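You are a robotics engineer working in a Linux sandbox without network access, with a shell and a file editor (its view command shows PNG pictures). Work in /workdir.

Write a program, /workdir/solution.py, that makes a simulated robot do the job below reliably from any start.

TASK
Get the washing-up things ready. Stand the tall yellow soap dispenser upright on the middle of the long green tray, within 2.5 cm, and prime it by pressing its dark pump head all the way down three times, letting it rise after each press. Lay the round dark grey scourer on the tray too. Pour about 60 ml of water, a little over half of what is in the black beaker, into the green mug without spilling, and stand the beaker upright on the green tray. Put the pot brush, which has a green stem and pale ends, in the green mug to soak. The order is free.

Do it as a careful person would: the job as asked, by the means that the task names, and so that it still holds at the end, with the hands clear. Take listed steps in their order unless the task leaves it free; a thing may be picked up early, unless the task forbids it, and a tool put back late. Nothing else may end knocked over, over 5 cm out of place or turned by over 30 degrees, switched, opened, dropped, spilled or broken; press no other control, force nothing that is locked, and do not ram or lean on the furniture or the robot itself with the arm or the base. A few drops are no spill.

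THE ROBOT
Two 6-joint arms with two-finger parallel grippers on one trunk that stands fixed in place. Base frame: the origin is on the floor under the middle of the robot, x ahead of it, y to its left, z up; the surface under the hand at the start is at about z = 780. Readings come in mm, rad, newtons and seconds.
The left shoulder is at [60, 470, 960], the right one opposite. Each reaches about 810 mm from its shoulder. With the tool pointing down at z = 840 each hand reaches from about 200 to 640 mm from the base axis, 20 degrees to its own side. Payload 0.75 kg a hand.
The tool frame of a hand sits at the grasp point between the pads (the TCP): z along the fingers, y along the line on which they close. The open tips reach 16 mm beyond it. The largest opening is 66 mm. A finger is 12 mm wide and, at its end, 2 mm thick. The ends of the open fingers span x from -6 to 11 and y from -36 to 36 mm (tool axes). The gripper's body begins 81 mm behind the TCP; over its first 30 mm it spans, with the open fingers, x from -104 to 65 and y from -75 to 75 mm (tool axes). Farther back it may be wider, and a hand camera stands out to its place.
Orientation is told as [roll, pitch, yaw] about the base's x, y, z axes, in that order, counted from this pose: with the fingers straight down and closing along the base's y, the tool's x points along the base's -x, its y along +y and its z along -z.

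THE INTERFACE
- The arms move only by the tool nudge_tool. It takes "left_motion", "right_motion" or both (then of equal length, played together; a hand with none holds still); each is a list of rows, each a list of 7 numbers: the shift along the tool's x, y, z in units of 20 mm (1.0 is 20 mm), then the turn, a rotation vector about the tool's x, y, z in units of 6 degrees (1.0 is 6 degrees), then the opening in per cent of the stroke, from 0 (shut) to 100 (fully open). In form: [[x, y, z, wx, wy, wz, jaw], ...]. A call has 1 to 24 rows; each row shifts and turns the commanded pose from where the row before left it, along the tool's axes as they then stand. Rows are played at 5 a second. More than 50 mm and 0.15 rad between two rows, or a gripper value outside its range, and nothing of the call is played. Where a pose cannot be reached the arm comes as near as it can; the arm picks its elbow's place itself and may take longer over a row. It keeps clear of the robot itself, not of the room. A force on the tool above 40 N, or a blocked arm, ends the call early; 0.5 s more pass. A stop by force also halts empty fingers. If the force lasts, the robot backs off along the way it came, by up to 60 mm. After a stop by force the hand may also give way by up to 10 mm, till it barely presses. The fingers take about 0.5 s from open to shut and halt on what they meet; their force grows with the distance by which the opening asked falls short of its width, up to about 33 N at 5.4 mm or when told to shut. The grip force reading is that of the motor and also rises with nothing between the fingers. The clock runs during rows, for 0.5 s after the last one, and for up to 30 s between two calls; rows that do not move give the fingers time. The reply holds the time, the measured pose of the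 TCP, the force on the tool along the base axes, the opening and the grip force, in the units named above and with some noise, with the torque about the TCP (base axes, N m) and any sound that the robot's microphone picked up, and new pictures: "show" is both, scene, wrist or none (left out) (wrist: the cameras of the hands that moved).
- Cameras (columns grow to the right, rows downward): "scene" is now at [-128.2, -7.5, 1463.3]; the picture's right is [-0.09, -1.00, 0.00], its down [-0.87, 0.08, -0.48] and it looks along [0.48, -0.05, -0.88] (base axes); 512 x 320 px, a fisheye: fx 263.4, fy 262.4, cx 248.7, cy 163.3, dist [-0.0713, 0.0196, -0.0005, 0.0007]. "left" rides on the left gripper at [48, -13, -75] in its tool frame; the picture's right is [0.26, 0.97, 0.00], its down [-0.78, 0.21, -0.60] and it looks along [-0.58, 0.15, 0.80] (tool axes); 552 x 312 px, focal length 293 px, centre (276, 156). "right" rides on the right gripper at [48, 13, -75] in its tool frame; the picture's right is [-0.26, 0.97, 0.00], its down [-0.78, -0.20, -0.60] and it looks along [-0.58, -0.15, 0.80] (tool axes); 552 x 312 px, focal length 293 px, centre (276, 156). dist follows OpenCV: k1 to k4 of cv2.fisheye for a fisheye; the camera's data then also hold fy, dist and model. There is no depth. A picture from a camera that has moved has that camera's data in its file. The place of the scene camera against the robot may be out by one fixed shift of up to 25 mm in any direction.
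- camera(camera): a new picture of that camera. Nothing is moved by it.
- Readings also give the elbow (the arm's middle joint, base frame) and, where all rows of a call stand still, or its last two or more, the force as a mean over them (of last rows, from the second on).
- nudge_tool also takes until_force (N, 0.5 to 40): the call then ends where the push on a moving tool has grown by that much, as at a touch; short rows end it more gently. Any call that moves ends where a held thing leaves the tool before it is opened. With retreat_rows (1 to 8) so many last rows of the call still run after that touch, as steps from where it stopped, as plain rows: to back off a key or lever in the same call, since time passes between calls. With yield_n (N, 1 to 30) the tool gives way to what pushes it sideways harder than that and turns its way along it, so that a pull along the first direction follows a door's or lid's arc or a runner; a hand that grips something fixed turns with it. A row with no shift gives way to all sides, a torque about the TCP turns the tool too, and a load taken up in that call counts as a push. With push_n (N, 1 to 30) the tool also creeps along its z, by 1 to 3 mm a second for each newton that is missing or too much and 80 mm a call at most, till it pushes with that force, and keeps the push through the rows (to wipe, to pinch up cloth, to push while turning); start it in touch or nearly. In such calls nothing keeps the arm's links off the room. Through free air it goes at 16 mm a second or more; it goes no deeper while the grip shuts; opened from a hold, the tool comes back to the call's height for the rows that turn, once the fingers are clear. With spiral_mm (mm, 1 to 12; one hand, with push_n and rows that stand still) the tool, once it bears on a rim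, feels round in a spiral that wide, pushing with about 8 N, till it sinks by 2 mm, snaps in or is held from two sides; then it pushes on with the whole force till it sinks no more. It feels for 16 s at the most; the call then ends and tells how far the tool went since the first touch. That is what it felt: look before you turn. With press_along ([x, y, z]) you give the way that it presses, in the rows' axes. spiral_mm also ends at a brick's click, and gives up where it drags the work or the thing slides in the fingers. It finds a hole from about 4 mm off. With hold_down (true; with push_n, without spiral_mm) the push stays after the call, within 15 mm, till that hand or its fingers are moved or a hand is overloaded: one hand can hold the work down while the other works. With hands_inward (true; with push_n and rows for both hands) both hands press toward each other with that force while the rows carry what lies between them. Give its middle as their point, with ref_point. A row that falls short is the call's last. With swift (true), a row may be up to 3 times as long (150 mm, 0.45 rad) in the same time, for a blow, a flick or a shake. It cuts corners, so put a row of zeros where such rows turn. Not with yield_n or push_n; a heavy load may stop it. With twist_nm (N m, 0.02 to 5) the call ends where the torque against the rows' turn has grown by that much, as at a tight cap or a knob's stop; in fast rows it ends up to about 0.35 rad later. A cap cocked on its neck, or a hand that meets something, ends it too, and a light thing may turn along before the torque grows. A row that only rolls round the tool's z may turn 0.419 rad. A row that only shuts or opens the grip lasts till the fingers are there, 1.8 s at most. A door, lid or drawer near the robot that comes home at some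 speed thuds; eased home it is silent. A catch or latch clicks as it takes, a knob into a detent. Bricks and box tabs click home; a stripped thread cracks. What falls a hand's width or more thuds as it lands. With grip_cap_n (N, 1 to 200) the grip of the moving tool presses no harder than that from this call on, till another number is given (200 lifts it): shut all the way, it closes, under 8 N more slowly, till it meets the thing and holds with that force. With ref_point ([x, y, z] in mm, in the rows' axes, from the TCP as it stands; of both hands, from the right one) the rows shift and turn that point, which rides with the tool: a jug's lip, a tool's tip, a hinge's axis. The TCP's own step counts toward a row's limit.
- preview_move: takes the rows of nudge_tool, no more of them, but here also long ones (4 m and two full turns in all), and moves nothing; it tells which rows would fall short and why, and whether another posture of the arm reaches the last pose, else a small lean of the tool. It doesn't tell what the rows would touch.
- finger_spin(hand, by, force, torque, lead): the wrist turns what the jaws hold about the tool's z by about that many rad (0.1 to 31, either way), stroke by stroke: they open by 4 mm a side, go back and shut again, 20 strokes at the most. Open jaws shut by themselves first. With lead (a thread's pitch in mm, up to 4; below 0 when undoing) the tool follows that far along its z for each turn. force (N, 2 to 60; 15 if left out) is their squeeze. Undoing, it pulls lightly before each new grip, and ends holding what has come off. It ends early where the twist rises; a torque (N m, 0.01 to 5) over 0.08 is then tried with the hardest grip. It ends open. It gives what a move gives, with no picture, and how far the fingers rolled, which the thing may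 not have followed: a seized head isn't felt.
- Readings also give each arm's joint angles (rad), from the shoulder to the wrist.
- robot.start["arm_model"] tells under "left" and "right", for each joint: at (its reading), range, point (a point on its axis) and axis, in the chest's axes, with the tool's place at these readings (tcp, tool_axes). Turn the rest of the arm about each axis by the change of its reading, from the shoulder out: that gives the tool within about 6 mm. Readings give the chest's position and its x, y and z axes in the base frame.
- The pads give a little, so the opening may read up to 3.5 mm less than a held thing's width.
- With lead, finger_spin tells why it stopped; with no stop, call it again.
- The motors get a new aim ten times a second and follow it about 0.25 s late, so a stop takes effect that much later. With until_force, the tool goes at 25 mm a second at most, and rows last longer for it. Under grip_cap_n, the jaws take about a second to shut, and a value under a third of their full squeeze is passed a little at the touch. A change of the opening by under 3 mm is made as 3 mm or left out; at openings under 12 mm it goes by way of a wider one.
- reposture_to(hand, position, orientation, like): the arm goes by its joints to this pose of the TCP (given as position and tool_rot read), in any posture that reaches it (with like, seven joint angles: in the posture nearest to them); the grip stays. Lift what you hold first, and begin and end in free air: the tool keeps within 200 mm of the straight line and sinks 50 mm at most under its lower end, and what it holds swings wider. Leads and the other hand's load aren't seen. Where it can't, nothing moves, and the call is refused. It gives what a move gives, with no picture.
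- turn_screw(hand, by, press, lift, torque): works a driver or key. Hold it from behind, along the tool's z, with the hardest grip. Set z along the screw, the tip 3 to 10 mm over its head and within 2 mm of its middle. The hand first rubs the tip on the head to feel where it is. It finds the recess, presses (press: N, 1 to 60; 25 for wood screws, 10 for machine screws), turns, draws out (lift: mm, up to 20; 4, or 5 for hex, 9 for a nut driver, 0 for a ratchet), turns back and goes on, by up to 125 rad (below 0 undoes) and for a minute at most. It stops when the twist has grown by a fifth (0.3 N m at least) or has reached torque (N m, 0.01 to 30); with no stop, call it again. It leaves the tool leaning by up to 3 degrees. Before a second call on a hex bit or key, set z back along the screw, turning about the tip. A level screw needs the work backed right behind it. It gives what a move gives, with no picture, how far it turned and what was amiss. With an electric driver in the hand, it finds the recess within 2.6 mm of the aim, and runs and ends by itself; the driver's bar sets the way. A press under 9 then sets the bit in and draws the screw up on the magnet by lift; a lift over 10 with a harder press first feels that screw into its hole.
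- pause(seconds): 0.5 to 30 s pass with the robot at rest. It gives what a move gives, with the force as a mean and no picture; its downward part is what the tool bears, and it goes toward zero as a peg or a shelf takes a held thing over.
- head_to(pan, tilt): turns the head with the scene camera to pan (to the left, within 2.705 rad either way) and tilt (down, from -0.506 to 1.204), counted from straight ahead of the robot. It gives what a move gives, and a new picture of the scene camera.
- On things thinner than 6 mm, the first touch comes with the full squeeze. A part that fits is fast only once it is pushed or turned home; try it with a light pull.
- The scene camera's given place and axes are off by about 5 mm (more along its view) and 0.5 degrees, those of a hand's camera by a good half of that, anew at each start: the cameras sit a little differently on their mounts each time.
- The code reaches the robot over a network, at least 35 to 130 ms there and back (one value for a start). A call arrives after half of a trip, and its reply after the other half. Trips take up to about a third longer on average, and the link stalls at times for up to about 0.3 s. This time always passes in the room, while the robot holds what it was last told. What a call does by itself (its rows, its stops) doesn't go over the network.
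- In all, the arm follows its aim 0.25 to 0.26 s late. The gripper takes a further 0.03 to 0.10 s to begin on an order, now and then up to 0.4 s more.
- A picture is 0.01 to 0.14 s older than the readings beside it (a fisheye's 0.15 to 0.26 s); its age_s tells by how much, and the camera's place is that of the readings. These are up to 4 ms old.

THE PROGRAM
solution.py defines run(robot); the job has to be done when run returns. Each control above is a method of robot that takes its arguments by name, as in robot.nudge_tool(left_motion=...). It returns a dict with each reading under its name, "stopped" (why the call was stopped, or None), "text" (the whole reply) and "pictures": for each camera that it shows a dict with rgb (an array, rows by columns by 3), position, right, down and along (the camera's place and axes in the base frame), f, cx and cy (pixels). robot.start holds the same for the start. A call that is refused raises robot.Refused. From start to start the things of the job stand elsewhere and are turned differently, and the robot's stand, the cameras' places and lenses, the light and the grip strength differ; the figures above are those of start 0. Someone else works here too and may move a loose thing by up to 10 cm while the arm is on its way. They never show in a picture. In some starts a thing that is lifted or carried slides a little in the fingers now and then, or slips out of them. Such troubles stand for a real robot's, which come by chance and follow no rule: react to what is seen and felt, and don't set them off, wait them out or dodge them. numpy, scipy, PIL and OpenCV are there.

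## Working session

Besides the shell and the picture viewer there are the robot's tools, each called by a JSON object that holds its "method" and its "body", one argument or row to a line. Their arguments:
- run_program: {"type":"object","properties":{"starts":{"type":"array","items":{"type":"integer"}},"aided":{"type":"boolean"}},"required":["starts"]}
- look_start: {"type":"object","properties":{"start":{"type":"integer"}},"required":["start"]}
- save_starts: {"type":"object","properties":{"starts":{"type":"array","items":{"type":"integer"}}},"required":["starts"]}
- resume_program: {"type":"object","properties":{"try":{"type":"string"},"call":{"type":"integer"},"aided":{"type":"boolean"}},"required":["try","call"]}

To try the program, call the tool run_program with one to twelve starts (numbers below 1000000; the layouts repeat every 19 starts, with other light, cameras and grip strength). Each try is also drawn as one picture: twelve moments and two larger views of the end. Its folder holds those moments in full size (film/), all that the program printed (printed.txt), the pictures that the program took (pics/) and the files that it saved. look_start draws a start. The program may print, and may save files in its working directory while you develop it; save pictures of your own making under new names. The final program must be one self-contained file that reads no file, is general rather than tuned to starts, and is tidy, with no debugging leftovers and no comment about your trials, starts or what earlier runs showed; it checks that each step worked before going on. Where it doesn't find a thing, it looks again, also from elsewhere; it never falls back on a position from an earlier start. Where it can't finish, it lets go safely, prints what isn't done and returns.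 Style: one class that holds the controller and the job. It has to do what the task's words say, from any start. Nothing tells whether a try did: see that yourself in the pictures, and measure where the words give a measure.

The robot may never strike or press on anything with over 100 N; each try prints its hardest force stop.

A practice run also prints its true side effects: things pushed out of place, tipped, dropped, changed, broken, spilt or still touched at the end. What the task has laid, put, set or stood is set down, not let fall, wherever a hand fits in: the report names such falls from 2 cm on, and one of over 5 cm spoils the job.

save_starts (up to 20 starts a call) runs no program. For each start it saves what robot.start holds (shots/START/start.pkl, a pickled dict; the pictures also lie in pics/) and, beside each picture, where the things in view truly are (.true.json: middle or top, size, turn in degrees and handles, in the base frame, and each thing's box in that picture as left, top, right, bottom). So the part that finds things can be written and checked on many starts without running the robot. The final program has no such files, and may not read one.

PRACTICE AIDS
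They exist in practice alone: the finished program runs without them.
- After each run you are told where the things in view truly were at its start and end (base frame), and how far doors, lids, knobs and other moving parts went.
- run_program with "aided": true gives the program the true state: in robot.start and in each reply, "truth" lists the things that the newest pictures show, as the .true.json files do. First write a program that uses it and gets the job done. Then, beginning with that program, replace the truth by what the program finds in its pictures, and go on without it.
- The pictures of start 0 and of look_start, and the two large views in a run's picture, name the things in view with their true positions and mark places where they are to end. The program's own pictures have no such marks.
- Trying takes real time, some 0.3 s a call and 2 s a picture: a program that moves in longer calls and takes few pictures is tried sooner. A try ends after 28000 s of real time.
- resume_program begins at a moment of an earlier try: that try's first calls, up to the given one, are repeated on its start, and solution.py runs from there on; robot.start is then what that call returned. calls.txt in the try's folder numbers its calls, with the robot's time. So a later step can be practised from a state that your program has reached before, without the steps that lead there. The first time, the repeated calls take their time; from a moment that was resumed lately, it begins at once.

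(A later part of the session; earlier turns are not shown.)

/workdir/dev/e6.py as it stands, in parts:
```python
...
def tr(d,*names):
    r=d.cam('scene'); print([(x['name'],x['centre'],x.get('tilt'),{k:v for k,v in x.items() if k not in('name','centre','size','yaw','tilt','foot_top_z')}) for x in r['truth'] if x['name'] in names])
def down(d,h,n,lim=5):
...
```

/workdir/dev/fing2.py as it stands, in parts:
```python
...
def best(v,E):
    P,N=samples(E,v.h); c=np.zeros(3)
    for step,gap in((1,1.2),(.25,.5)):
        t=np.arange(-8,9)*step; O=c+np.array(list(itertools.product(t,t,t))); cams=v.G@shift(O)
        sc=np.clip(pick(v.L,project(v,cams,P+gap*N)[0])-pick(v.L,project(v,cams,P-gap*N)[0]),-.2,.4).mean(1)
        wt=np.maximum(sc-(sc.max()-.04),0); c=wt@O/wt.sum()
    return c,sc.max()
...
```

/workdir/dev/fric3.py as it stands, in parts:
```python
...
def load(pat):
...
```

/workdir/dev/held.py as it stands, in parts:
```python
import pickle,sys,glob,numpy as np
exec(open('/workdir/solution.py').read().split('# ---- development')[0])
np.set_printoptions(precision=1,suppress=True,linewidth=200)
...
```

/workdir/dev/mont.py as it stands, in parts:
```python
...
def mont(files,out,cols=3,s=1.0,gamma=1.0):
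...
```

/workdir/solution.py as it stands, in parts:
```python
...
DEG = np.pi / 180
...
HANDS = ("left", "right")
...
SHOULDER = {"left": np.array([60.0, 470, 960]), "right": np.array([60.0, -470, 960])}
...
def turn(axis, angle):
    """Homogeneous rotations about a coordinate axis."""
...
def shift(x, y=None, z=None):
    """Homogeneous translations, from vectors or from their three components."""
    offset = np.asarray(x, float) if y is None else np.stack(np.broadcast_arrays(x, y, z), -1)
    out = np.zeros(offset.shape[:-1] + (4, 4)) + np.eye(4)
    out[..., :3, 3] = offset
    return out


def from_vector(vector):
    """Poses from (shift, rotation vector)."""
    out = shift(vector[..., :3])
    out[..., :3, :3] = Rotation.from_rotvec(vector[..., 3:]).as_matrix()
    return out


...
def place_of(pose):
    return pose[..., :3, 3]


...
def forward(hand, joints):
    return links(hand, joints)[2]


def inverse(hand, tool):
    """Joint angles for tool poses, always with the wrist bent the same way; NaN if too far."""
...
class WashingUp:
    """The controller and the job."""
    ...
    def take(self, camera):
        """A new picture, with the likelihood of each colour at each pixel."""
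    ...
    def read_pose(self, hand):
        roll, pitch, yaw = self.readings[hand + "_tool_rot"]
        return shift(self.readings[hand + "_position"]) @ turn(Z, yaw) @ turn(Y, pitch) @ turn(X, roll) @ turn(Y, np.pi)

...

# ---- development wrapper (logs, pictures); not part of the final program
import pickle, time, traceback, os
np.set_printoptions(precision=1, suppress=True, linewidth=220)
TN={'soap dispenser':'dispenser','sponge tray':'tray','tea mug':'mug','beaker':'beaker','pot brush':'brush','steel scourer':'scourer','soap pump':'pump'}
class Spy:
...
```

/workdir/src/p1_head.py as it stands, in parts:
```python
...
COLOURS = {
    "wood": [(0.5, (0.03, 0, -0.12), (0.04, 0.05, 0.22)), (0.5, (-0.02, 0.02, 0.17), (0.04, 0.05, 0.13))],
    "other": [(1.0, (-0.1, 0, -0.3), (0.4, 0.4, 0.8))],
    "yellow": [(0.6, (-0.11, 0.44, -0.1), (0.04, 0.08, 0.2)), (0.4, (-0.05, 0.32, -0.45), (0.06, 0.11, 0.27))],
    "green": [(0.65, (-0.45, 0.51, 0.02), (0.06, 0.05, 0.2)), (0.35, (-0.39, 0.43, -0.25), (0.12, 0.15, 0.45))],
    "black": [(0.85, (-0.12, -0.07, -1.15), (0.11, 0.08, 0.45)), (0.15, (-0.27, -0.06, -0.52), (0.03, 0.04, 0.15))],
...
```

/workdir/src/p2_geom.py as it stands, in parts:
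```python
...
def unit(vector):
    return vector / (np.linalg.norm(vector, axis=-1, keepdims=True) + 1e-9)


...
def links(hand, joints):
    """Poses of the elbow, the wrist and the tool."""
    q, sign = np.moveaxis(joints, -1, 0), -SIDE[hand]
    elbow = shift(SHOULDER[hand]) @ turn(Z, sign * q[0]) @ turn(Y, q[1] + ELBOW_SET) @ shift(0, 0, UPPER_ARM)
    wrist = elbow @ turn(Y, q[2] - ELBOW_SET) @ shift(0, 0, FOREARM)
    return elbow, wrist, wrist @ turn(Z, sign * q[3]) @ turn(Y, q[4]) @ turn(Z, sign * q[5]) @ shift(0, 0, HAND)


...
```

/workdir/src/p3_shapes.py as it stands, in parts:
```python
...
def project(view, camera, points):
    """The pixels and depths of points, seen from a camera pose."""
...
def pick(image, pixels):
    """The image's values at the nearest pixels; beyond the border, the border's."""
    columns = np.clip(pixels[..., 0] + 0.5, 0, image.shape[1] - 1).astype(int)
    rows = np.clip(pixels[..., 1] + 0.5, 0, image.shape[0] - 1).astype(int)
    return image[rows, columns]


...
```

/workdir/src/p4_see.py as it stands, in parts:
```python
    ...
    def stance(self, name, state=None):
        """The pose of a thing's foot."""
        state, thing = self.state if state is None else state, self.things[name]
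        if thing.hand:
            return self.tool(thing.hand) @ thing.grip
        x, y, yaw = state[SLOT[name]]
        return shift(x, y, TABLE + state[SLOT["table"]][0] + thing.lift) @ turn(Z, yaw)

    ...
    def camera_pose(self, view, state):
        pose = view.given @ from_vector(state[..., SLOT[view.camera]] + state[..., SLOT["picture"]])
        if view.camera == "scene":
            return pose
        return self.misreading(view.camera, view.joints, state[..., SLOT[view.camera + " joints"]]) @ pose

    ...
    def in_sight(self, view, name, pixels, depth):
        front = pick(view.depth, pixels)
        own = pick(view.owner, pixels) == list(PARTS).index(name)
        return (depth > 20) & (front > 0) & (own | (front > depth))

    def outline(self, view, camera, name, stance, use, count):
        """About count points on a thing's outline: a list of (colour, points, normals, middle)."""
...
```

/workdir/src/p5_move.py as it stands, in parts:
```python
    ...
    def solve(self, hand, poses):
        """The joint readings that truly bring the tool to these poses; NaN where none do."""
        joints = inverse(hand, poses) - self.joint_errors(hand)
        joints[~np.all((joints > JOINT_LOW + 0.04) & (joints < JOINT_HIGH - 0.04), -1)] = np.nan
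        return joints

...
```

```bash
cd /workdir && cat dev/fric4.py | cut -c1-220; echo ----; cat dev/fric3.py | cut -c1-220 | head -30; python - <<'EOF'
import pickle
calls,pics=pickle.load(open(f'/workdir/runs/020_start3/log.pkl','rb'))
for i in (107,108,109,110,111,115,116): print(i,calls[i-1][2]['stopped'][:170])
EOF
```

```text
exec(open('dev/fric2.py').read().split("def load")[0])
from scipy.optimize import least_squares
A=pickle.load(open('dev/fric.pkl','rb'))
def mass(d): return .33 if 20<d.w<24 else .15 if 52<d.w<55 and d.h=='left' else 0
D=[]
for d in A:
    e,w,t=links(d.h,d.q); u=unit((place_of(w)-SHOULDER[d.h])*[1,1,0]); d.r=np.array([(place_of(x)-SHOULDER[d.h])@u for x in(e,w,t)])/1000
    if d.bad or d.w<5 or len(d.C)<6: continue
    st=np.diff(d.C[-4:],axis=0)
    if np.all(np.abs(st.sum(0))[[0,1,2,4]]>.004) and np.all(np.abs(np.sign(st).sum(0))[[0,1,2,4]]==3): d.s=np.sign(st.sum(0)); D.append(d)
def model(p,d,s):
    re,rw,rt=d.r; m=mass(d)*p[12]
    f=np.array([p[0],p[1]+abs(p[6]*re+p[7]*(rw-re)+p[8]*(rt-rw)+m*rt),p[2]+p[9]*abs(p[7]*(rw-re)+p[8]*(rt-rw)+m*(rt-re)),p[3],p[4]+p[13]*abs(rt-rw),p[5]])
    J=d.J*np.repeat([1,p[11]],3)
    return -(s*f)@(np.linalg.solve(J.T@J+p[10]**2*np.eye(6),J.T)[:3]).T-[0,0,9.81*mass(d)]
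p0=np.array([.3,.8,2,.2,.3,.02,4,3,1,.3,.05,1,1,0])
r=least_squares(lambda p:np.concatenate([model(p,d,d.s)-d.F for d in D]),p0,loss='soft_l1',f_scale=2); p=r.x
print(len(D),p,'rms',np.std(r.fun))
for run in sorted(set(d.run for d in D)):
    for h in HANDS:
        S=[d for d in D if d.run==run and d.h==h]; a=np.concatenate([model(p,d,d.s) for d in S]); b=np.concatenate([d.F for d in S]); print(run,h[0],(a@b/(a@a)).round(2),np.std(a-b).round(1),end=' | ')
print()
SG=np.array(list(itertools.product((-1,1),repeat=6)))
for d in A: d.worst=np.linalg.norm(model(p,d,SG),axis=1).max()
print(np.percentile([d.worst for d in A],[10,50,75,90,97,100]))
for d in A:
    if d.stop and (d.run!='018_start6' or d.n in(144,150,170,210)): print('STOP',d.run,d.n,(d.q/DEG).round(),'worst',d.worst.round(),SG[np.linalg.norm(model(p,d,SG),axis=1).argmax()])
for d in sorted([d for d in A if d.run!='018_start6'],key=lambda d:-d.worst)[:60:3]: print(d.run,d.n,(d.q/DEG).round(),d.w,'worst',d.worst.round(),np.linalg.norm(d.F).round(),d.stop and 'STOP')
print('-----')
for d in D:
    if d.run=='018_start6' and np.linalg.norm(model(p,d,d.s)-d.F)>6: print(d.n,d.h,(d.q/DEG).round(),d.s,d.F,model(p,d,d.s))
d=[d for d in A if d.run=='018_start6' and d.n==143][0]
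for s in itertools.product((-1,1),repeat=3): print(s,model(p,d,np.array([0,s[0],s[1],0,s[2],0])))
print(np.linalg.inv(d.J)[:3].round(1)); print(np.linalg.svd(d.J)[1])
----
exec(open('dev/fric2.py').read().split("def load")[0])
def load(pat):
  D=[]
  for f in sorted(glob.glob(pat)):
    calls,_=pickle.load(open(f,'rb')); cmd={}; last={}
    for i,(k,kw,r) in enumerate(calls):
        if k=='reposture_to': cmd[kw['hand']]=shift(kw['position'])@turn(Y,np.pi); last[kw['hand']]=np.delete(r[kw['hand']+'_joint angles'],2)
        if k=='nudge_tool':
            h='left' if 'left_motion' in kw else 'right'; q=np.delete(r[h+'_joint angles'],2); P=[]
            for row in kw[h+'_motion']: cmd[h]=cmd[h]@from_vector(np.array(row[:6])*np.repeat([20,6*DEG],3)); P.append(cmd[h])
            bad=r['stopped'] or any('out of reach' in a for a in r)
            if bad: cmd[h]=readpose(r,h)
            C=inverse(h,np.array(P),np.sign(q[4]))
            D.append(SimpleNamespace(run=f[5:-8],n=i+1,h=h,q=q,C=C,F=np.array(r[h+'_force']),T=np.array(r[h+'_torque']),w=r[h+'_width'],bad=bool(bad),stop=r['stopped'],J=jac(h,q),dq=q-last[h]))
            last[h]=q
  return D
def grav(h,q):
    e,w,t=links(h,q); pts=np.array([place_of(e),place_of(w),place_of(t@shift(0,0,-110))]); return pts
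if __name__=='__main__':
  A=load('runs/01[78]_*/log.pkl'); pickle.dump(A,open('dev/fric.pkl','wb'))
  # clean samples: long monotone moves in every joint
  D=[]
  for d in A:
    if d.bad or d.w<60 or len(d.C)<6: continue
    st=np.diff(d.C[-4:],axis=0)
    if np.all(np.abs(st.sum(0))[[0,1,2,4]]>.004) and np.all(np.abs(np.sign(st).sum(0))[[0,1,2,4]]==3): d.s=np.sign(st.sum(0)); D.append(d)
  print(len(D))
  for name,M in dict(ls=lambda J:np.linalg.pinv(J[:,:3]),first3=lambda J:np.hstack([np.linalg.inv(J[:3,:3]),np.zeros((3,3))]),full=lambda J:np.linalg.inv(J)[:3],
        **{f'full{l}':(lambda J,l=l:np.linalg.solve(J.T@J+l*l*np.eye(6),J.T)[:3]) for l in(.05,.1)}).items():
    Am=[];b=[]
107 stopped in row 12 (left hand): the force on the tool passed its limit at 40 N (the readings are from after the stop); the commanded pose is now the measured one
108 stopped in row 6 (left hand): the force on the tool passed its limit at 40 N (the readings are from after the stop); the commanded pose is now the measured one
109 stopped in row 4 (left hand): the force on the tool passed its limit at 40 N (the readings are from after the stop); the commanded pose is now the measured one
110 stopped in row 4 (left hand): the force on the tool passed its limit at 40 N (the readings are from after the stop); the commanded pose is now the measured one
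111 stopped in row 4 (left hand): the force on the tool passed its limit at 40 N (the readings are from after the stop); the commanded pose is now the measured one
115 stopped in row 12 (left hand): the force on the tool passed its limit at 40 N (the readings are from after the stop); the commanded pose is now the measured one
116 stopped in row 4 (left hand): the force on the tool passed its limit at 40 N (the readings are from after the stop); the commanded pose is now the measured one
```

```bash
cd /workdir && cat > dev/load.py <<'EOF'
import pickle,glob,sys
exec(open('/workdir/solution.py').read().split('# ---- development')[0])
np.set_printoptions(precision=2,suppress=True,linewidth=200)
def readpose(r,h):
    w=WashingUp.__new__(WashingUp); w.readings=r; return w.read_pose(h)
def jac(h,q):
    T=forward(h,q+1e-5*np.eye(6)); T0=forward(h,q)
    return np.hstack([(place_of(T)-place_of(T0))/1000,Rotation.from_matrix(T[:,:3,:3]@T0[:3,:3].T).as_rotvec()])/1e-5
def load(pats):
  D=[]
  for f in sorted(sum([glob.glob(p) for p in pats],[])):
    calls,_=pickle.load(open(f,'rb')); cmd={}; last={}; slide={h:np.zeros(6) for h in HANDS}; prevc={}
    for i,(k,kw,r) in enumerate(calls):
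        if k=='reposture_to': h=kw['hand']; cmd[h]=shift(kw['position'])@turn(Y,np.pi); last[h]=np.delete(r[h+'_joint angles'],2)
        if k=='nudge_tool':
            h='left' if 'left_motion' in kw else 'right'; q=np.delete(r[h+'_joint angles'],2); P=[cmd[h]]
            for row in kw[h+'_motion']: cmd[h]=cmd[h]@from_vector(np.array(row[:6])*np.repeat([20,6*DEG],3)); P.append(cmd[h])
            bad=r['stopped'] or any('out of reach' in a for a in r)
            if bad: cmd[h]=readpose(r,h)
            if q[4]<0.1: last[h]=q; continue
            C=inverse(h,np.array(P)); held=None
            for t in r.get('truth',[]):
                if t['name']=='soap dispenser' and t['foot_top_z'][0]>790: held='dis'
            if not (15<r[h+'_width']<26): held=None
            D.append(SimpleNamespace(run=f.split('/')[-2],n=i+1,h=h,q=q,C=C,F=np.array(r[h+'_force']),w=r[h+'_width'],bad=bool(bad),stop=r['stopped'],J=jac(h,q),dq=q-last[h],held=held))
            last[h]=q
  return D
if __name__=='__main__':
  A=load(['/workdir/runs/01[78]_*/log.pkl','/workdir/runs/02*/log.pkl']); pickle.dump(A,open('/workdir/dev/fric.pkl','wb'))
  for j in range(6):
    rows=[];b=[];k=[]
    for d in A:
        if d.bad or d.w<5 or len(d.C)<5 or (d.w<60 and not d.held): continue
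        st=np.diff(d.C[-5:,j])
        if abs(st.sum())<.012 or abs(np.sign(st).sum())<4 or abs(d.dq[j])<.02: continue
        s=np.sign(st.sum()); reach=np.linalg.norm((place_of(forward(d.h,d.q))-SHOULDER[d.h])[:2]); tau=-d.J[j,2]*(d.held=='dis'); lev=-d.J[j,2]
        rows.append([1,reach/500,lev,-s,-s*reach/500,tau,-s*abs(tau)]); b.append((d.q[j]-d.C[-1,j])/DEG); k.append(d.held=='dis')
    M=np.array(rows); b=np.array(b); k=np.array(k); w=np.ones(len(b))
    for _ in range(10):
        x=np.linalg.lstsq(np.vstack([M*w[:,None],.02*np.eye(7)]),np.r_[b*w,np.zeros(7)],rcond=None)[0]; r=b-M@x; w=1/np.sqrt(1+(r/.3)**2)
    print(j,len(b),k.sum(),x,'rms',np.median(np.abs(r[~k])).round(2),np.median(np.abs(r[k])).round(2),'tau',np.percentile(M[k,5],[0,50,100]))
EOF
python dev/load.py
```

```text
0 749 9 [ 0.03 -0.04  0.    0.23 -0.07  0.    0.  ] rms 0.12 0.08 tau [0. 0. 0.]
1 830 27 [-0.12  2.08 -1.3   0.43  0.67  0.58  0.09] rms 0.2 0.3 tau [0.36 0.63 0.72]
2 790 25 [-0.02 -0.27  1.61  0.43  0.07 -0.   -0.  ] rms 0.21 0.26 tau [0.35 0.45 0.47]
3 420 23 [-0.05  0.09  2.29  0.09  0.16  2.52 -0.57] rms 0.2 0.4 tau [-0.16 -0.08  0.07]
4 778 24 [ 0.07 -0.04  1.13  0.26 -0.01  2.14  0.22] rms 0.2 0.24 tau [-0.18 -0.16 -0.08]
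5 628 25 [-0.21  0.22 -0.    0.15  0.05  0.    0.  ] rms 0.22 0.41 tau [0. 0. 0.]
```

```bash
cd /workdir && cat > dev/force.py <<'EOF'
exec(open('/workdir/dev/load.py').read().split("if __name__")[0])
from scipy.optimize import least_squares
A=pickle.load(open('/workdir/dev/fric.pkl','rb'))
D=[]
for d in A:
    e,w,t=links(d.h,d.q); u=unit((place_of(w)-SHOULDER[d.h])*[1,1,0]); d.r=np.array([(place_of(x)-SHOULDER[d.h])@u for x in(e,w,t)])/1000
    if d.bad or d.w<5 or len(d.C)<6 or (d.w<60 and not d.held): continue
    st=np.diff(d.C[-4:],axis=0)
    if np.all(np.abs(st.sum(0))[[0,1,2,4]]>.004) and np.all(np.abs(np.sign(st).sum(0))[[0,1,2,4]]==3): d.s=np.sign(st.sum(0)); D.append(d)
def gains(p,d):
    re,rw,rt=d.r; m=p[12]*(d.held=='dis')
    f=np.array([p[0],p[1]+abs(p[6]*re+p[7]*(rw-re)+p[8]*(rt-rw)+m*rt),p[2]+p[9]*abs(p[7]*(rw-re)+p[8]*(rt-rw)+m*(rt-re)),p[3],p[4]+p[13]*abs(rt-rw),p[5]])
    J=d.J*np.repeat([1,p[11]],3)
    return -f[:,None]*(np.linalg.solve(J.T@J+p[10]**2*np.eye(6),J.T)[:3]).T
def model(p,d,s): return s@gains(p,d)-[0,0,p[14]*(d.held=='dis')]
p0=np.array([.3,.8,2,.2,.3,.02,4,3,1,.3,.05,1,1,0,5])
r=least_squares(lambda p:np.concatenate([model(p,d,d.s)-d.F for d in D]),p0,loss='soft_l1',f_scale=2); p=r.x
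print(len(D),p,'rms',np.std(r.fun))
SG=np.array(list(itertools.product((-1,1),repeat=6)))
for d in A: d.worst=np.linalg.norm(model(p,d,SG),axis=1).max()
for run in sorted(set(d.run for d in D)):
    for h in HANDS:
        S=[d for d in D if d.run==run and d.h==h]; a=np.concatenate([model(p,d,d.s) for d in S]); b=np.concatenate([d.F for d in S]); print(run[2:],h[0],(a@b/(a@a)).round(2),end=' | ')
print()
d=[d for d in A if d.run=='020_start3' and d.n==108][0]; print(gains(p,d),d.worst)
for d in [d for d in A if d.stop and 'force' in d.stop][::6]: print('STOP',d.run,d.n,(d.q/DEG).round(),d.held,'worst',d.worst.round())
for d in sorted([d for d in A if d.run not in('018_start6','020_start3') and np.abs(d.F).max()>0],key=lambda d:-np.linalg.norm(d.F)*(d.w>5))[:12]: print(d.run,d.n,(d.q/DEG).round(),d.held,d.w,'worst',d.worst.round(),d.F,d.stop and 'STOP')
EOF
python dev/force.py
```

```text
726 [0.3  0.23 1.66 0.05 0.26 0.02 2.42 6.63 4.4  0.2  0.04 0.52 0.15 0.03 5.82] rms 2.1159223131792175
7_start0 l 1.11 | 7_start0 r 0.96 | 8_start1 l 1.1 | 8_start1 r 1.02 | 8_start2 l 0.93 | 8_start2 r 1.12 | 8_start3 l 1.06 | 8_start3 r 0.99 | 8_start4 l 0.97 | 8_start4 r 0.99 | 8_start5 l 0.94 | 8_start5 r 1.1 | 8_start6 l 0.77 | 8_start6 r 0.76 | 0_start3 l 1.05 | 0_start3 r 0.94 | 0_start4 l 1.01 | 0_start4 r 0.98 | 0_start5 l 0.95 | 0_start5 r 1.07 | 0_start6 l 1.04 | 0_start6 r 1.0 | 0_start7 l 1.05 | 0_start7 r 0.92 | 0_start8 l 0.98 | 0_start8 r 0.83 | 
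[[  0.25   0.47  -0.01]
 [-10.52   6.09   5.09]
 [ 11.01  -6.47   1.03]
 [  0.18  -0.07   0.15]
 [ -0.14  -0.45   0.06]
 [ -0.09   0.04  -0.08]] 27.106114486236123
STOP 018_start2 26 [ 20.  24. 114.  21.  25. -45.] None worst 14.0
STOP 020_start3 110 [  29.   45.   60.   98.   29. -102.] dis worst 27.0
STOP 020_start3 116 [ 30.  45.  48.  82.  41. -81.] dis worst 30.0
STOP 020_start3 122 [ 30.  45.  53.  77.  45. -79.] dis worst 29.0
STOP 020_start3 128 [ 23.  44.  58.  85.  67. -90.] dis worst 26.0
020_start6 155 [ 30.  53.  59.  54.  13. -64.] None 65.5 worst 23.0 [-18.7  10.9  32.9] None
018_start2 25 [ 20.  24. 114.  21.  25. -45.] None 64.7 worst 14.0 [-28.1 -12.1  24.4] None
018_start3 177 [  20.   43.   97.   87.   48. -132.] None 65.9 worst 15.0 [  2.2 -21.2  32.1] None
018_start4 573 [ 59.  50.  41. -18.  74.  72.] None 53.6 worst 31.0 [ 18.2 -32.5   0.4] None
020_start6 154 [ 30.  53.  60.  55.  13. -65.] None 65.8 worst 23.0 [-20.3  12.2  27.3] None
020_start6 158 [ 30.  53.  59.  54.  14. -65.] None 65.5 worst 23.0 [-6.  11.2 33.5] None
020_start4 31 [ 64.  48.  47. -35.  69.  84.] None 53.6 worst 29.0 [ 14.3 -32.3  -1.7] None
018_start2 24 [ 20.  24. 114.  21.  25. -45.] None 65.0 worst 14.0 [-26.6 -12.6  19.5] None
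018_start4 622 [  32.   41.   71.  136.   27. -148.] dis 23.0 worst 26.0 [ 27.3 -18.1 -12.5] None
018_start4 530 [ 69.  45.  53. -52.  62.  66.] None 53.6 worst 27.0 [ 11.3 -31.6  -2.4] None
018_start3 158 [  19.   44.   97.   87.   49. -132.] None 65.8 worst 15.0 [ -3.1 -19.9  26.8] None
020_start5 26 [ 39.  51.  49.   0.  59. -15.] None 53.1 worst 29.0 [-25.4 -21.6  -1.4] None
```

```bash
cd /workdir && python - <<'EOF'
import pickle,numpy as np
A=pickle.load(open('dev/fric.pkl','rb'))
for name,sel in (('empty',lambda d:d.w>60),('dis',lambda d:d.held),('mid',lambda d:45<d.w<59)):
    S=[d for d in A if sel(d) and not d.bad and d.dq[1]<-.004 and d.dq[2]>.004]
    print(name,end=': ')
    for lo in range(25,115,10):
        F=[np.linalg.norm(d.F) for d in S if lo<=d.q[2]*57.3<lo+10]
        if F: print(f'q3 {lo}: n{len(F)} {np.median(F):.0f}/{max(F):.0f}',end=' | ')
    print()
EOF
awk '$1>=145 && $1<=160' runs/020_start6/log.txt | cut -c1-150; awk '$1>=200 && $1<=222' runs/020_start3/log.txt | grep -v glide | cut -c1-150 | head; grep -n "cannot get" -B8 runs/020_start3/log.txt | head -12 | cut -c1-150
```

```text
empty: q3 45: n1 31/31 | q3 55: n11 26/29 | q3 65: n15 23/27 | q3 75: n35 20/23 | q3 85: n150 15/23 | q3 95: n20 16/21 | q3 105: n28 16/18 | 
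dis: q3 85: n2 24/25 | 
mid: q3 35: n1 37/37 | q3 45: n5 33/35 | q3 55: n5 28/31 | q3 65: n3 23/28 | q3 75: n19 6/25 | q3 85: n4 18/20 | q3 95: n2 17/20 | q3 105: n5 17/20 | 
145  glide l 1 at [ 286.  469. 1180.] miss [-3.9 -1.5 -0. ] q [  1. -20.  87.  -3. 111.  -1.] w 65.8
145 TAKE_STOCK
146 look scene tra 0.93/0.6 dis 0.75/1.0 mug 0.66/0.9 bea 0.38/0.9 bru 0.41/0.5 sco 0.66/0.9  | bea[34.1  5.3] bru[8.8 0.3]
146 BRING beaker left cost 3.3 dip 33
147  glide l 1 at [ 450.  135. 1088.] miss [-0.4 -1.7 -0.9] q [42. 29. 44. -4. 96.  3.] w 65.8
148 look left tra 0.93/0.4 dis 0.72/0.9 bea!0.06/1.0  | bea[33.1  5.3] bru[7.9 0.3]
149  glide l 1 at [ 526.  127. 1000.] miss [0.5 0.3 4.8] q [38. 34. 54. -3. 72.  2.] w 65.8
150 look left tra 0.89/0.4 dis 0.46/0.3 bea!0.04/1.0 sco 0.96/0.6  | bea[33.1  5.4] bru[8.  0.3]
150 PICK_UP beaker left cost 3.4 dip 33
151  glide l 2 at [645.  99. 886.] miss [ 4.6  1.  22.9] q [ 30.  47.  70.  67.  12. -78.] w 66.1
152 look scene tra 0.93/0.6 dis 0.78/1.0 mug 0.68/0.9 bea 0.19/0.5 bru 0.39/0.5 sco 0.62/0.9  | bea[31.6  5.3] bru[8.3 0. ]
153 look left bea!-0.02/0.5  | bea[31.6  5.3] bru[8.3 0. ]
154   TRUE dispenser loose [ 7. -6.  0.] tilt 0.0 w None z -14.5
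154   TRUE tray loose [ 6. -7.  0.] tilt 0.0 w None z 0.0
154   TRUE scourer loose [ 3. -4.  0.] tilt 0.0 w None z 4.0
154   TRUE beaker loose [ 22. -20.  -1.] tilt 0.0 w None z 3.5
154  glide l 4 at [668.  81. 885.] miss [ 9.2  1.7 39.4] q [ 30.  53.  60.  55.  13. -65.] w 65.8
155  glide l 4 at [667.  80. 885.] miss [ 8.8  0.9 39. ] q [ 30.  53.  59.  54.  13. -64.] w 65.5
156   STOP stopped in row 6 (left hand): the force on the tool passed its limit at 40 N (the readings are from after the stop); the commanded pose is 
156  glide l 4 at [667.  80. 886.] miss [ 8.9  0.5 39.8] q [ 30.  53.  59.  56.  14. -66.] w 65.8
157  glide l 4 at [667.  79. 885.] miss [ 8.3 -0.4 38.8] q [ 30.  53.  59.  55.  14. -65.] w 65.5
158  glide l 4 at [666.  78. 885.] miss [ 7.9 -0.9 38.7] q [ 30.  53.  59.  54.  14. -65.] w 65.5
158 SETBACK in pick_up the left hand does not get to its goal
158 SETBACK in bring the left hand does not get to its goal
159   TRUE beaker loose [-4.  0.  1.] tilt 0.0 w None z 4.5
160  glide l 2 at [ 294.  472. 1154.] miss [  3.5   2.4 -25.6] q [  1. -17.  90.  -3. 111.  -6.] w 65.8
160 TAKE_STOCK
200 LET_GO right
201  jaw r 63 63.2
205  jaw r 66.0 66.0
205 TAKE_STOCK
206 look scene tra 0.92/0.6 dis 0.75/1.0 mug 0.65/0.8 bea 0.52/0.7 bru 0.61/0.6 sco 0.91/1.0  | bru[ 3.9 -1. ]
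206 BRING scourer right cost 0.9 dip 32
208 look right tra 0.80/0.8 dis 0.73/1.0 bea 0.45/0.4  | 
210 look right tra 0.71/0.7 dis 0.46/0.4 bea 0.34/0.3 sco 0.96/1.0  | 
210 PICK_UP scourer right cost 1.0 dip 32
213 look scene tra 0.94/0.6 dis 0.75/1.0 mug 0.61/0.8 bea 0.56/0.7 bru 0.57/0.6 sco 0.89/0.9  | 
210-179  glide r 2 at [ 471. -241.  838.] miss [-3.6  2.6  1.1] q [   8.   33.  110.   81.   54. -135.] w 65.9
211-180 look scene tra 0.93/0.7 dis 0.74/1.0 mug 0.64/0.8 bea 0.57/0.7 bru 0.63/0.6 sco 0.95/0.9  | bru[ 4.4 -0.5]
212-181 look right tra 0.36/0.4 dis 0.47/0.9 mug!0.12/0.3 sco 0.49/0.9  | tra[12.9 43.6] MOVED ['tray [16.3 42.2 -0.2]']
213-182  glide r 3 at [ 480. -217.  820.] miss [-0.9  0.  -0.4] q [  12.   36.  107.   84.   52. -135.] w 65.9
214-183  glide r 3 at [ 484. -189.  803.] miss [-0.3 -0.4  0.8] q [  15.   40.  104.   87.   50. -136.] w 65.9
215-184  jaw r 0 53.0
216-185  glide r 5 at [ 485. -187.  859.] miss [-1.1  1.3  1.4] q [  16.   32.  104.   81.   50. -126.] w 53.0
217-185 PUT_DOWN right
218:185 SETBACK in put_down the right hand cannot get to the tray
219:185 SETBACK in bring the right hand cannot get to the tray
```

```bash
cd /workdir && cat > dev/replay.py <<'EOF'
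import pickle,sys,glob
exec(open('/workdir/solution.py').read().split('# ---- development')[0])
np.set_printoptions(precision=2,suppress=True,linewidth=200)
TN={'soap dispenser':'dispenser','sponge tray':'tray','tea mug':'mug','beaker':'beaker','pot brush':'brush','steel scourer':'scourer'}
class R:
    def camera(s,camera): return s.rep
def views(run,only=None):
    """yield (n, w, view, truth) with the logged state after each look"""
    calls,pics=pickle.load(open(f'/workdir/runs/{run}/log.pkl','rb'))
    rb=R(); rb.start=pics[0][3]; w=WashingUp(rb); seen=set()
    for n,cam,rep,rd,st,P,th in pics:
        rb.rep=rep; w.readings=rd; w.state=st.copy(); w.doubt=P.copy()
        for k,t in th.items(): vars(w.things[k]).update(t)
        if only and n not in only and cam in seen: continue
        seen.add(cam); v=w.take(cam)
        if only and n not in only: continue
        yield n,w,v,{TN[t['name']]:t for t in rep.get('truth',[]) if t['name'] in TN}
def paint(v):
    col={'wood':(40,70,110),'yellow':(0,230,230),'green':(0,220,0),'black':(255,60,60),'grey':(200,0,200),'pale':(255,255,255),'stem':(0,100,255)}
    return np.uint8(np.clip(sum(v.colours[k][...,None]*np.array(c) for k,c in col.items()),0,255))
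if __name__=='__main__':
    from mont import mont
    ims=[]
    for a in sys.argv[1:]:
        run,ns=a.split(':')
        for n,w,v,T in views(run,[int(x) for x in ns.split(',')]): ims+=[np.uint8(255*(v.rgb[...,::-1]/255)**.8),paint(v)]
    mont(ims,'/workdir/m0.png',4,.7)
EOF
cd dev; python replay.py 020_start3:181,206,210 020_start4:64 020_start6:28 020_start8:94
```

```text
(no output)
```

View /workdir/m0.png

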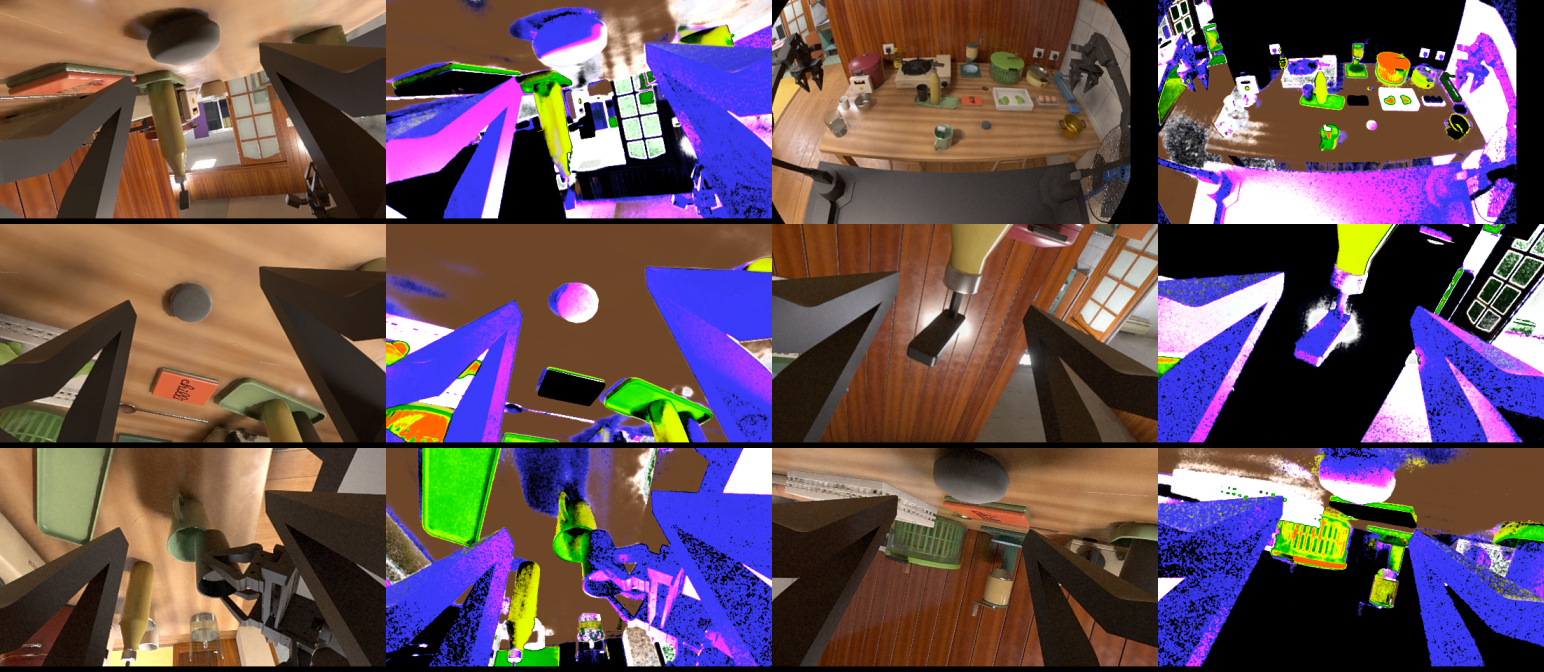

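```bash
cd /workdir/dev && export OMP_NUM_THREADS=1 OPENBLAS_NUM_THREADS=1 && cat > cgather.py <<'EOF'
from replay import *
from multiprocessing import Pool
def good(w,T):
    E={}
    for n,t in T.items():
        if w.things[n].found and not w.things[n].hand and t['tilt']<4:
            y=t['yaw']*DEG; E[n]=place_of(w.stance(n))[:2]-(np.array(t['centre'][:2])-15*np.array([np.cos(y),np.sin(y)])*(n=='mug'))
    if not E: return []
    m=np.median(list(E.values()),0)
    return [n for n in E if np.linalg.norm(E[n]-m)<4 and np.linalg.norm(m)<25]
def one(run):
    out=[]; rs=np.random.default_rng(0)
    for n,w,v,T in views(run):
        if n<8 or (run=='018_start4' and n>130) or (run=='018_start3' and n>200): continue
        cam=w.camera_pose(v,w.state); sh=v.shades-w.wood[v.camera]
        for name in good(w,T):
            for colour,P,N,mid in w.outline(v,cam,name,w.stance(name),'find',60):
                gap=np.maximum(2.5,1.3*np.linalg.norm(P-place_of(cam),axis=1)/v.focal[0])[:,None]; room=np.sum((P-mid)*N,1,keepdims=True); odd=np.arange(len(P))[:,None]%2
                a,d=project(v,cam,P-np.minimum(np.where(odd,gap,3*gap),.8*room)*N); b,_=project(v,cam,P+np.where(odd,1.2*gap,3*gap)*N)
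                ok=w.in_sight(v,name,a,d)&w.in_sight(v,name,b,d)
                if ok.sum()>3: out.append((colour,name,v.camera,run,n,pick(sh,a[ok]),pick(sh,b[ok]),w.things[name].lift))
        sel=(np.abs(w.cells[:,1]+30)<330)&(w.cells[:,0]>290)&(w.cells[:,0]<520)&(w.relief<1)
        u,d=project(v,cam,w.cells[sel]); ok=(d>0)&(pick(v.owner,u)<0)&(pick(v.depth,u)>0); x=pick(sh,u[ok])
        if len(x)>40: out.append(('wood','wood',v.camera,run,n,x[rs.integers(len(x),size=100)],None,0))
    return out
if __name__=='__main__':
    runs=[r.split('/')[-2] for r in sorted(glob.glob('/workdir/runs/01[78]_*/log.pkl')+glob.glob('/workdir/runs/0[2-9]*/log.pkl'))]
    pickle.dump(sum(Pool(2).map(one,runs),[]),open('col3.pkl','wb'))
EOF
time python cgather.py; cat > cfit3.py <<'EOF'
import pickle,numpy as np,cv2
exec(open('/workdir/src/p1_head.py').read())
np.set_printoptions(precision=2,suppress=True,linewidth=200)
D=pickle.load(open('col3.pkl','rb'))
def dens(mix,A): return sum(w/np.prod(s)*np.exp(-.5*(((A-m)/s)**2).sum(-1)) for w,m,s in mix)
def em(A,K):
    rs=np.random.default_rng(1); best=None
    for t in range(3):
        mu=A[rs.integers(len(A),size=K)]*.5+np.median(A,0)*.5; sd=np.tile(A.std(0)*.7,(K,1)); w=np.ones(K)/K*.9; wo=.1
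        for it in range(50):
            p=w*np.exp(-.5*(((A[:,None]-mu)/sd)**2).sum(2))/sd.prod(1); po=wo*dens(COLOURS['other'],A)
            s=p.sum(1)+po+1e-30; r=p/s[:,None]; n=r.sum(0); mu=r.T@A/n[:,None]; sd=np.sqrt(r.T@A**2/n[:,None]-mu**2+4e-4); w=n/len(A); wo=1-w.sum()
        L=np.log(s).mean()
        if best is None or L>best[0]: best=(L,w,mu,sd)
    return [(round(float(a/best[1].sum()),2),tuple(b.round(2).tolist()),tuple(c.round(2).tolist())) for a,b,c in sorted(zip(*best[1:]),key=lambda x:-x[0])]
def report(C,rivals=lambda k:['wood','other'],wt={}):
    for name in ('tray','dispenser','mug','beaker','brush','scourer'):
        o=name[:3]
        for scene in (True,False):
            S={}
            for d in D:
                if d[1]==name and (d[2]=='scene')==scene:
                    def P(A): x=dens(C[d[0]],A); return x/(x+sum(wt.get(r,1)*dens(C[r],A) for r in rivals(d[0]))+1e-30)
                    S.setdefault(d[3:5],[]).extend(P(d[5])-P(d[6]))
            o+=f'  {np.percentile([np.mean(v) for v in S.values() if len(v)>14],[2,10,50])}'
        print(o)
if __name__=='__main__':
    report(COLOURS); C=dict(other=COLOURS['other']); rs=np.random.default_rng(0)
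    for k in ('wood','yellow','green','black','grey','pale','stem'):
        A=np.vstack([d[5] for d in D if d[0]==k]+([d[6] for d in D if d[6] is not None and not d[7] and d[1] in('mug','beaker','scourer','dispenser')] if k=='wood' else []))
        C[k]=em(A[rs.integers(len(A),size=9000)],{'wood':4,'green':4}.get(k,3 if k in('yellow','black','grey') else 2)); print(k,len(A),C[k])
    report(C); pickle.dump(C,open('C3.pkl','wb'))
    print('rivals'); report(C,lambda k:['wood','other']+([] if k in('green','stem') else ['green']))
EOF
time python cfit3.py
```

```text
tra  [0.82 0.86 0.93]  [0.26 0.63 0.88]
real	0m45.286s
user	1m21.640s
sys	0m2.548s
Traceback (most recent call last):
  File "/workdir/dev/cfit3.py", line 28, in <module>
    report(COLOURS); C=dict(other=COLOURS['other']); rs=np.random.default_rng(0)
    ~~~~~~^^^^^^^^^
  File "/workdir/dev/cfit3.py", line 24, in report
    S.setdefault(d[3:5],[]).extend(P(d[5])-P(d[6]))
                                   ~^^^^^^
  File "/workdir/dev/cfit3.py", line 23, in P
    def P(A): x=dens(C[d[0]],A); return x/(x+sum(wt.get(r,1)*dens(C[r],A) for r in rivals(d[0]))+1e-30)
                     ~^^^^^^
KeyError: None

real	0m0.592s
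user	0m0.516s
sys	0m0.050s
```

```bash
cd /workdir/dev && export OMP_NUM_THREADS=1 OPENBLAS_NUM_THREADS=1 && sed -i "s/^D=pickle.load(open('col3.pkl','rb'))/D=[d for d in pickle.load(open('col3.pkl','rb')) if d[0]]/" cfit3.py && time python cfit3.py
```

```text
tra  [0.82 0.86 0.93]  [0.26 0.63 0.88]
dis  [0.72 0.74 0.82]  [0.34 0.49 0.71]
mug  [0.55 0.61 0.7 ]  [0.05 0.34 0.6 ]
bea  [0.26 0.37 0.51]  [0.06 0.19 0.48]
bru  [0.54 0.67 0.81]  [0.21 0.49 0.8 ]
sco  [0.55 0.58 0.72]  [0.11 0.54 0.87]
wood 85147 [(0.45, (-0.02, 0.02, 0.11), (0.03, 0.04, 0.09)), (0.36, (0.02, -0.0, -0.1), (0.03, 0.04, 0.11)), (0.13, (0.04, -0.0, -0.59), (0.06, 0.06, 0.25)), (0.06, (-0.09, 0.0, 0.28), (0.05, 0.06, 0.14))]
yellow 14741 [(0.6, (-0.13, 0.43, -0.12), (0.05, 0.08, 0.23)), (0.32, (-0.01, 0.31, -0.61), (0.06, 0.11, 0.22)), (0.08, (-0.26, 0.56, -0.66), (0.07, 0.1, 0.34))]
green 33157 [(0.48, (-0.44, 0.49, -0.1), (0.05, 0.05, 0.24)), (0.32, (-0.33, 0.35, -0.07), (0.06, 0.07, 0.25)), (0.11, (-0.34, 0.54, -1.0), (0.17, 0.16, 0.39)), (0.09, (-0.13, 0.2, -0.4), (0.07, 0.08, 0.21))]
black 15905 [(0.44, (-0.23, 0.04, -1.42), (0.07, 0.14, 0.45)), (0.38, (-0.06, -0.03, -1.07), (0.09, 0.08, 0.31)), (0.18, (-0.34, 0.42, -1.32), (0.06, 0.14, 0.31))]
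grey 13282 [(0.72, (-0.26, -0.02, -0.45), (0.04, 0.04, 0.2)), (0.17, (-0.14, -0.05, -0.74), (0.07, 0.05, 0.45)), (0.11, (-0.32, 0.18, -0.74), (0.04, 0.1, 0.32))]
pale 5187 [(0.77, (-0.3, -0.01, 0.43), (0.04, 0.04, 0.11)), (0.23, (-0.24, 0.04, -0.07), (0.13, 0.13, 0.29))]
stem 1733 [(0.61, (-0.8, 1.02, -0.37), (0.11, 0.16, 0.12)), (0.39, (-1.06, 1.32, -0.67), (0.21, 0.24, 0.29))]
tra  [0.82 0.86 0.91]  [0.5  0.73 0.85]
dis  [0.67 0.7  0.78]  [0.49 0.59 0.78]
mug  [0.55 0.67 0.86]  [0.16 0.57 0.74]
bea  [0.51 0.68 0.74]  [0.42 0.53 0.68]
bru  [0.58 0.63 0.85]  [0.1  0.45 0.79]
sco  [0.7  0.75 0.9 ]  [0.18 0.7  0.93]
rivals
tra  [0.82 0.86 0.91]  [0.5  0.73 0.85]
dis  [0.76 0.78 0.84]  [0.47 0.6  0.77]
mug  [0.55 0.67 0.86]  [0.16 0.57 0.74]
bea  [0.58 0.68 0.78]  [0.46 0.53 0.69]
bru  [0.62 0.66 0.84]  [0.1  0.45 0.79]
sco  [0.8  0.83 0.91]  [0.16 0.71 0.93]
real	0m3.952s
user	0m3.767s
sys	0m0.141s
```

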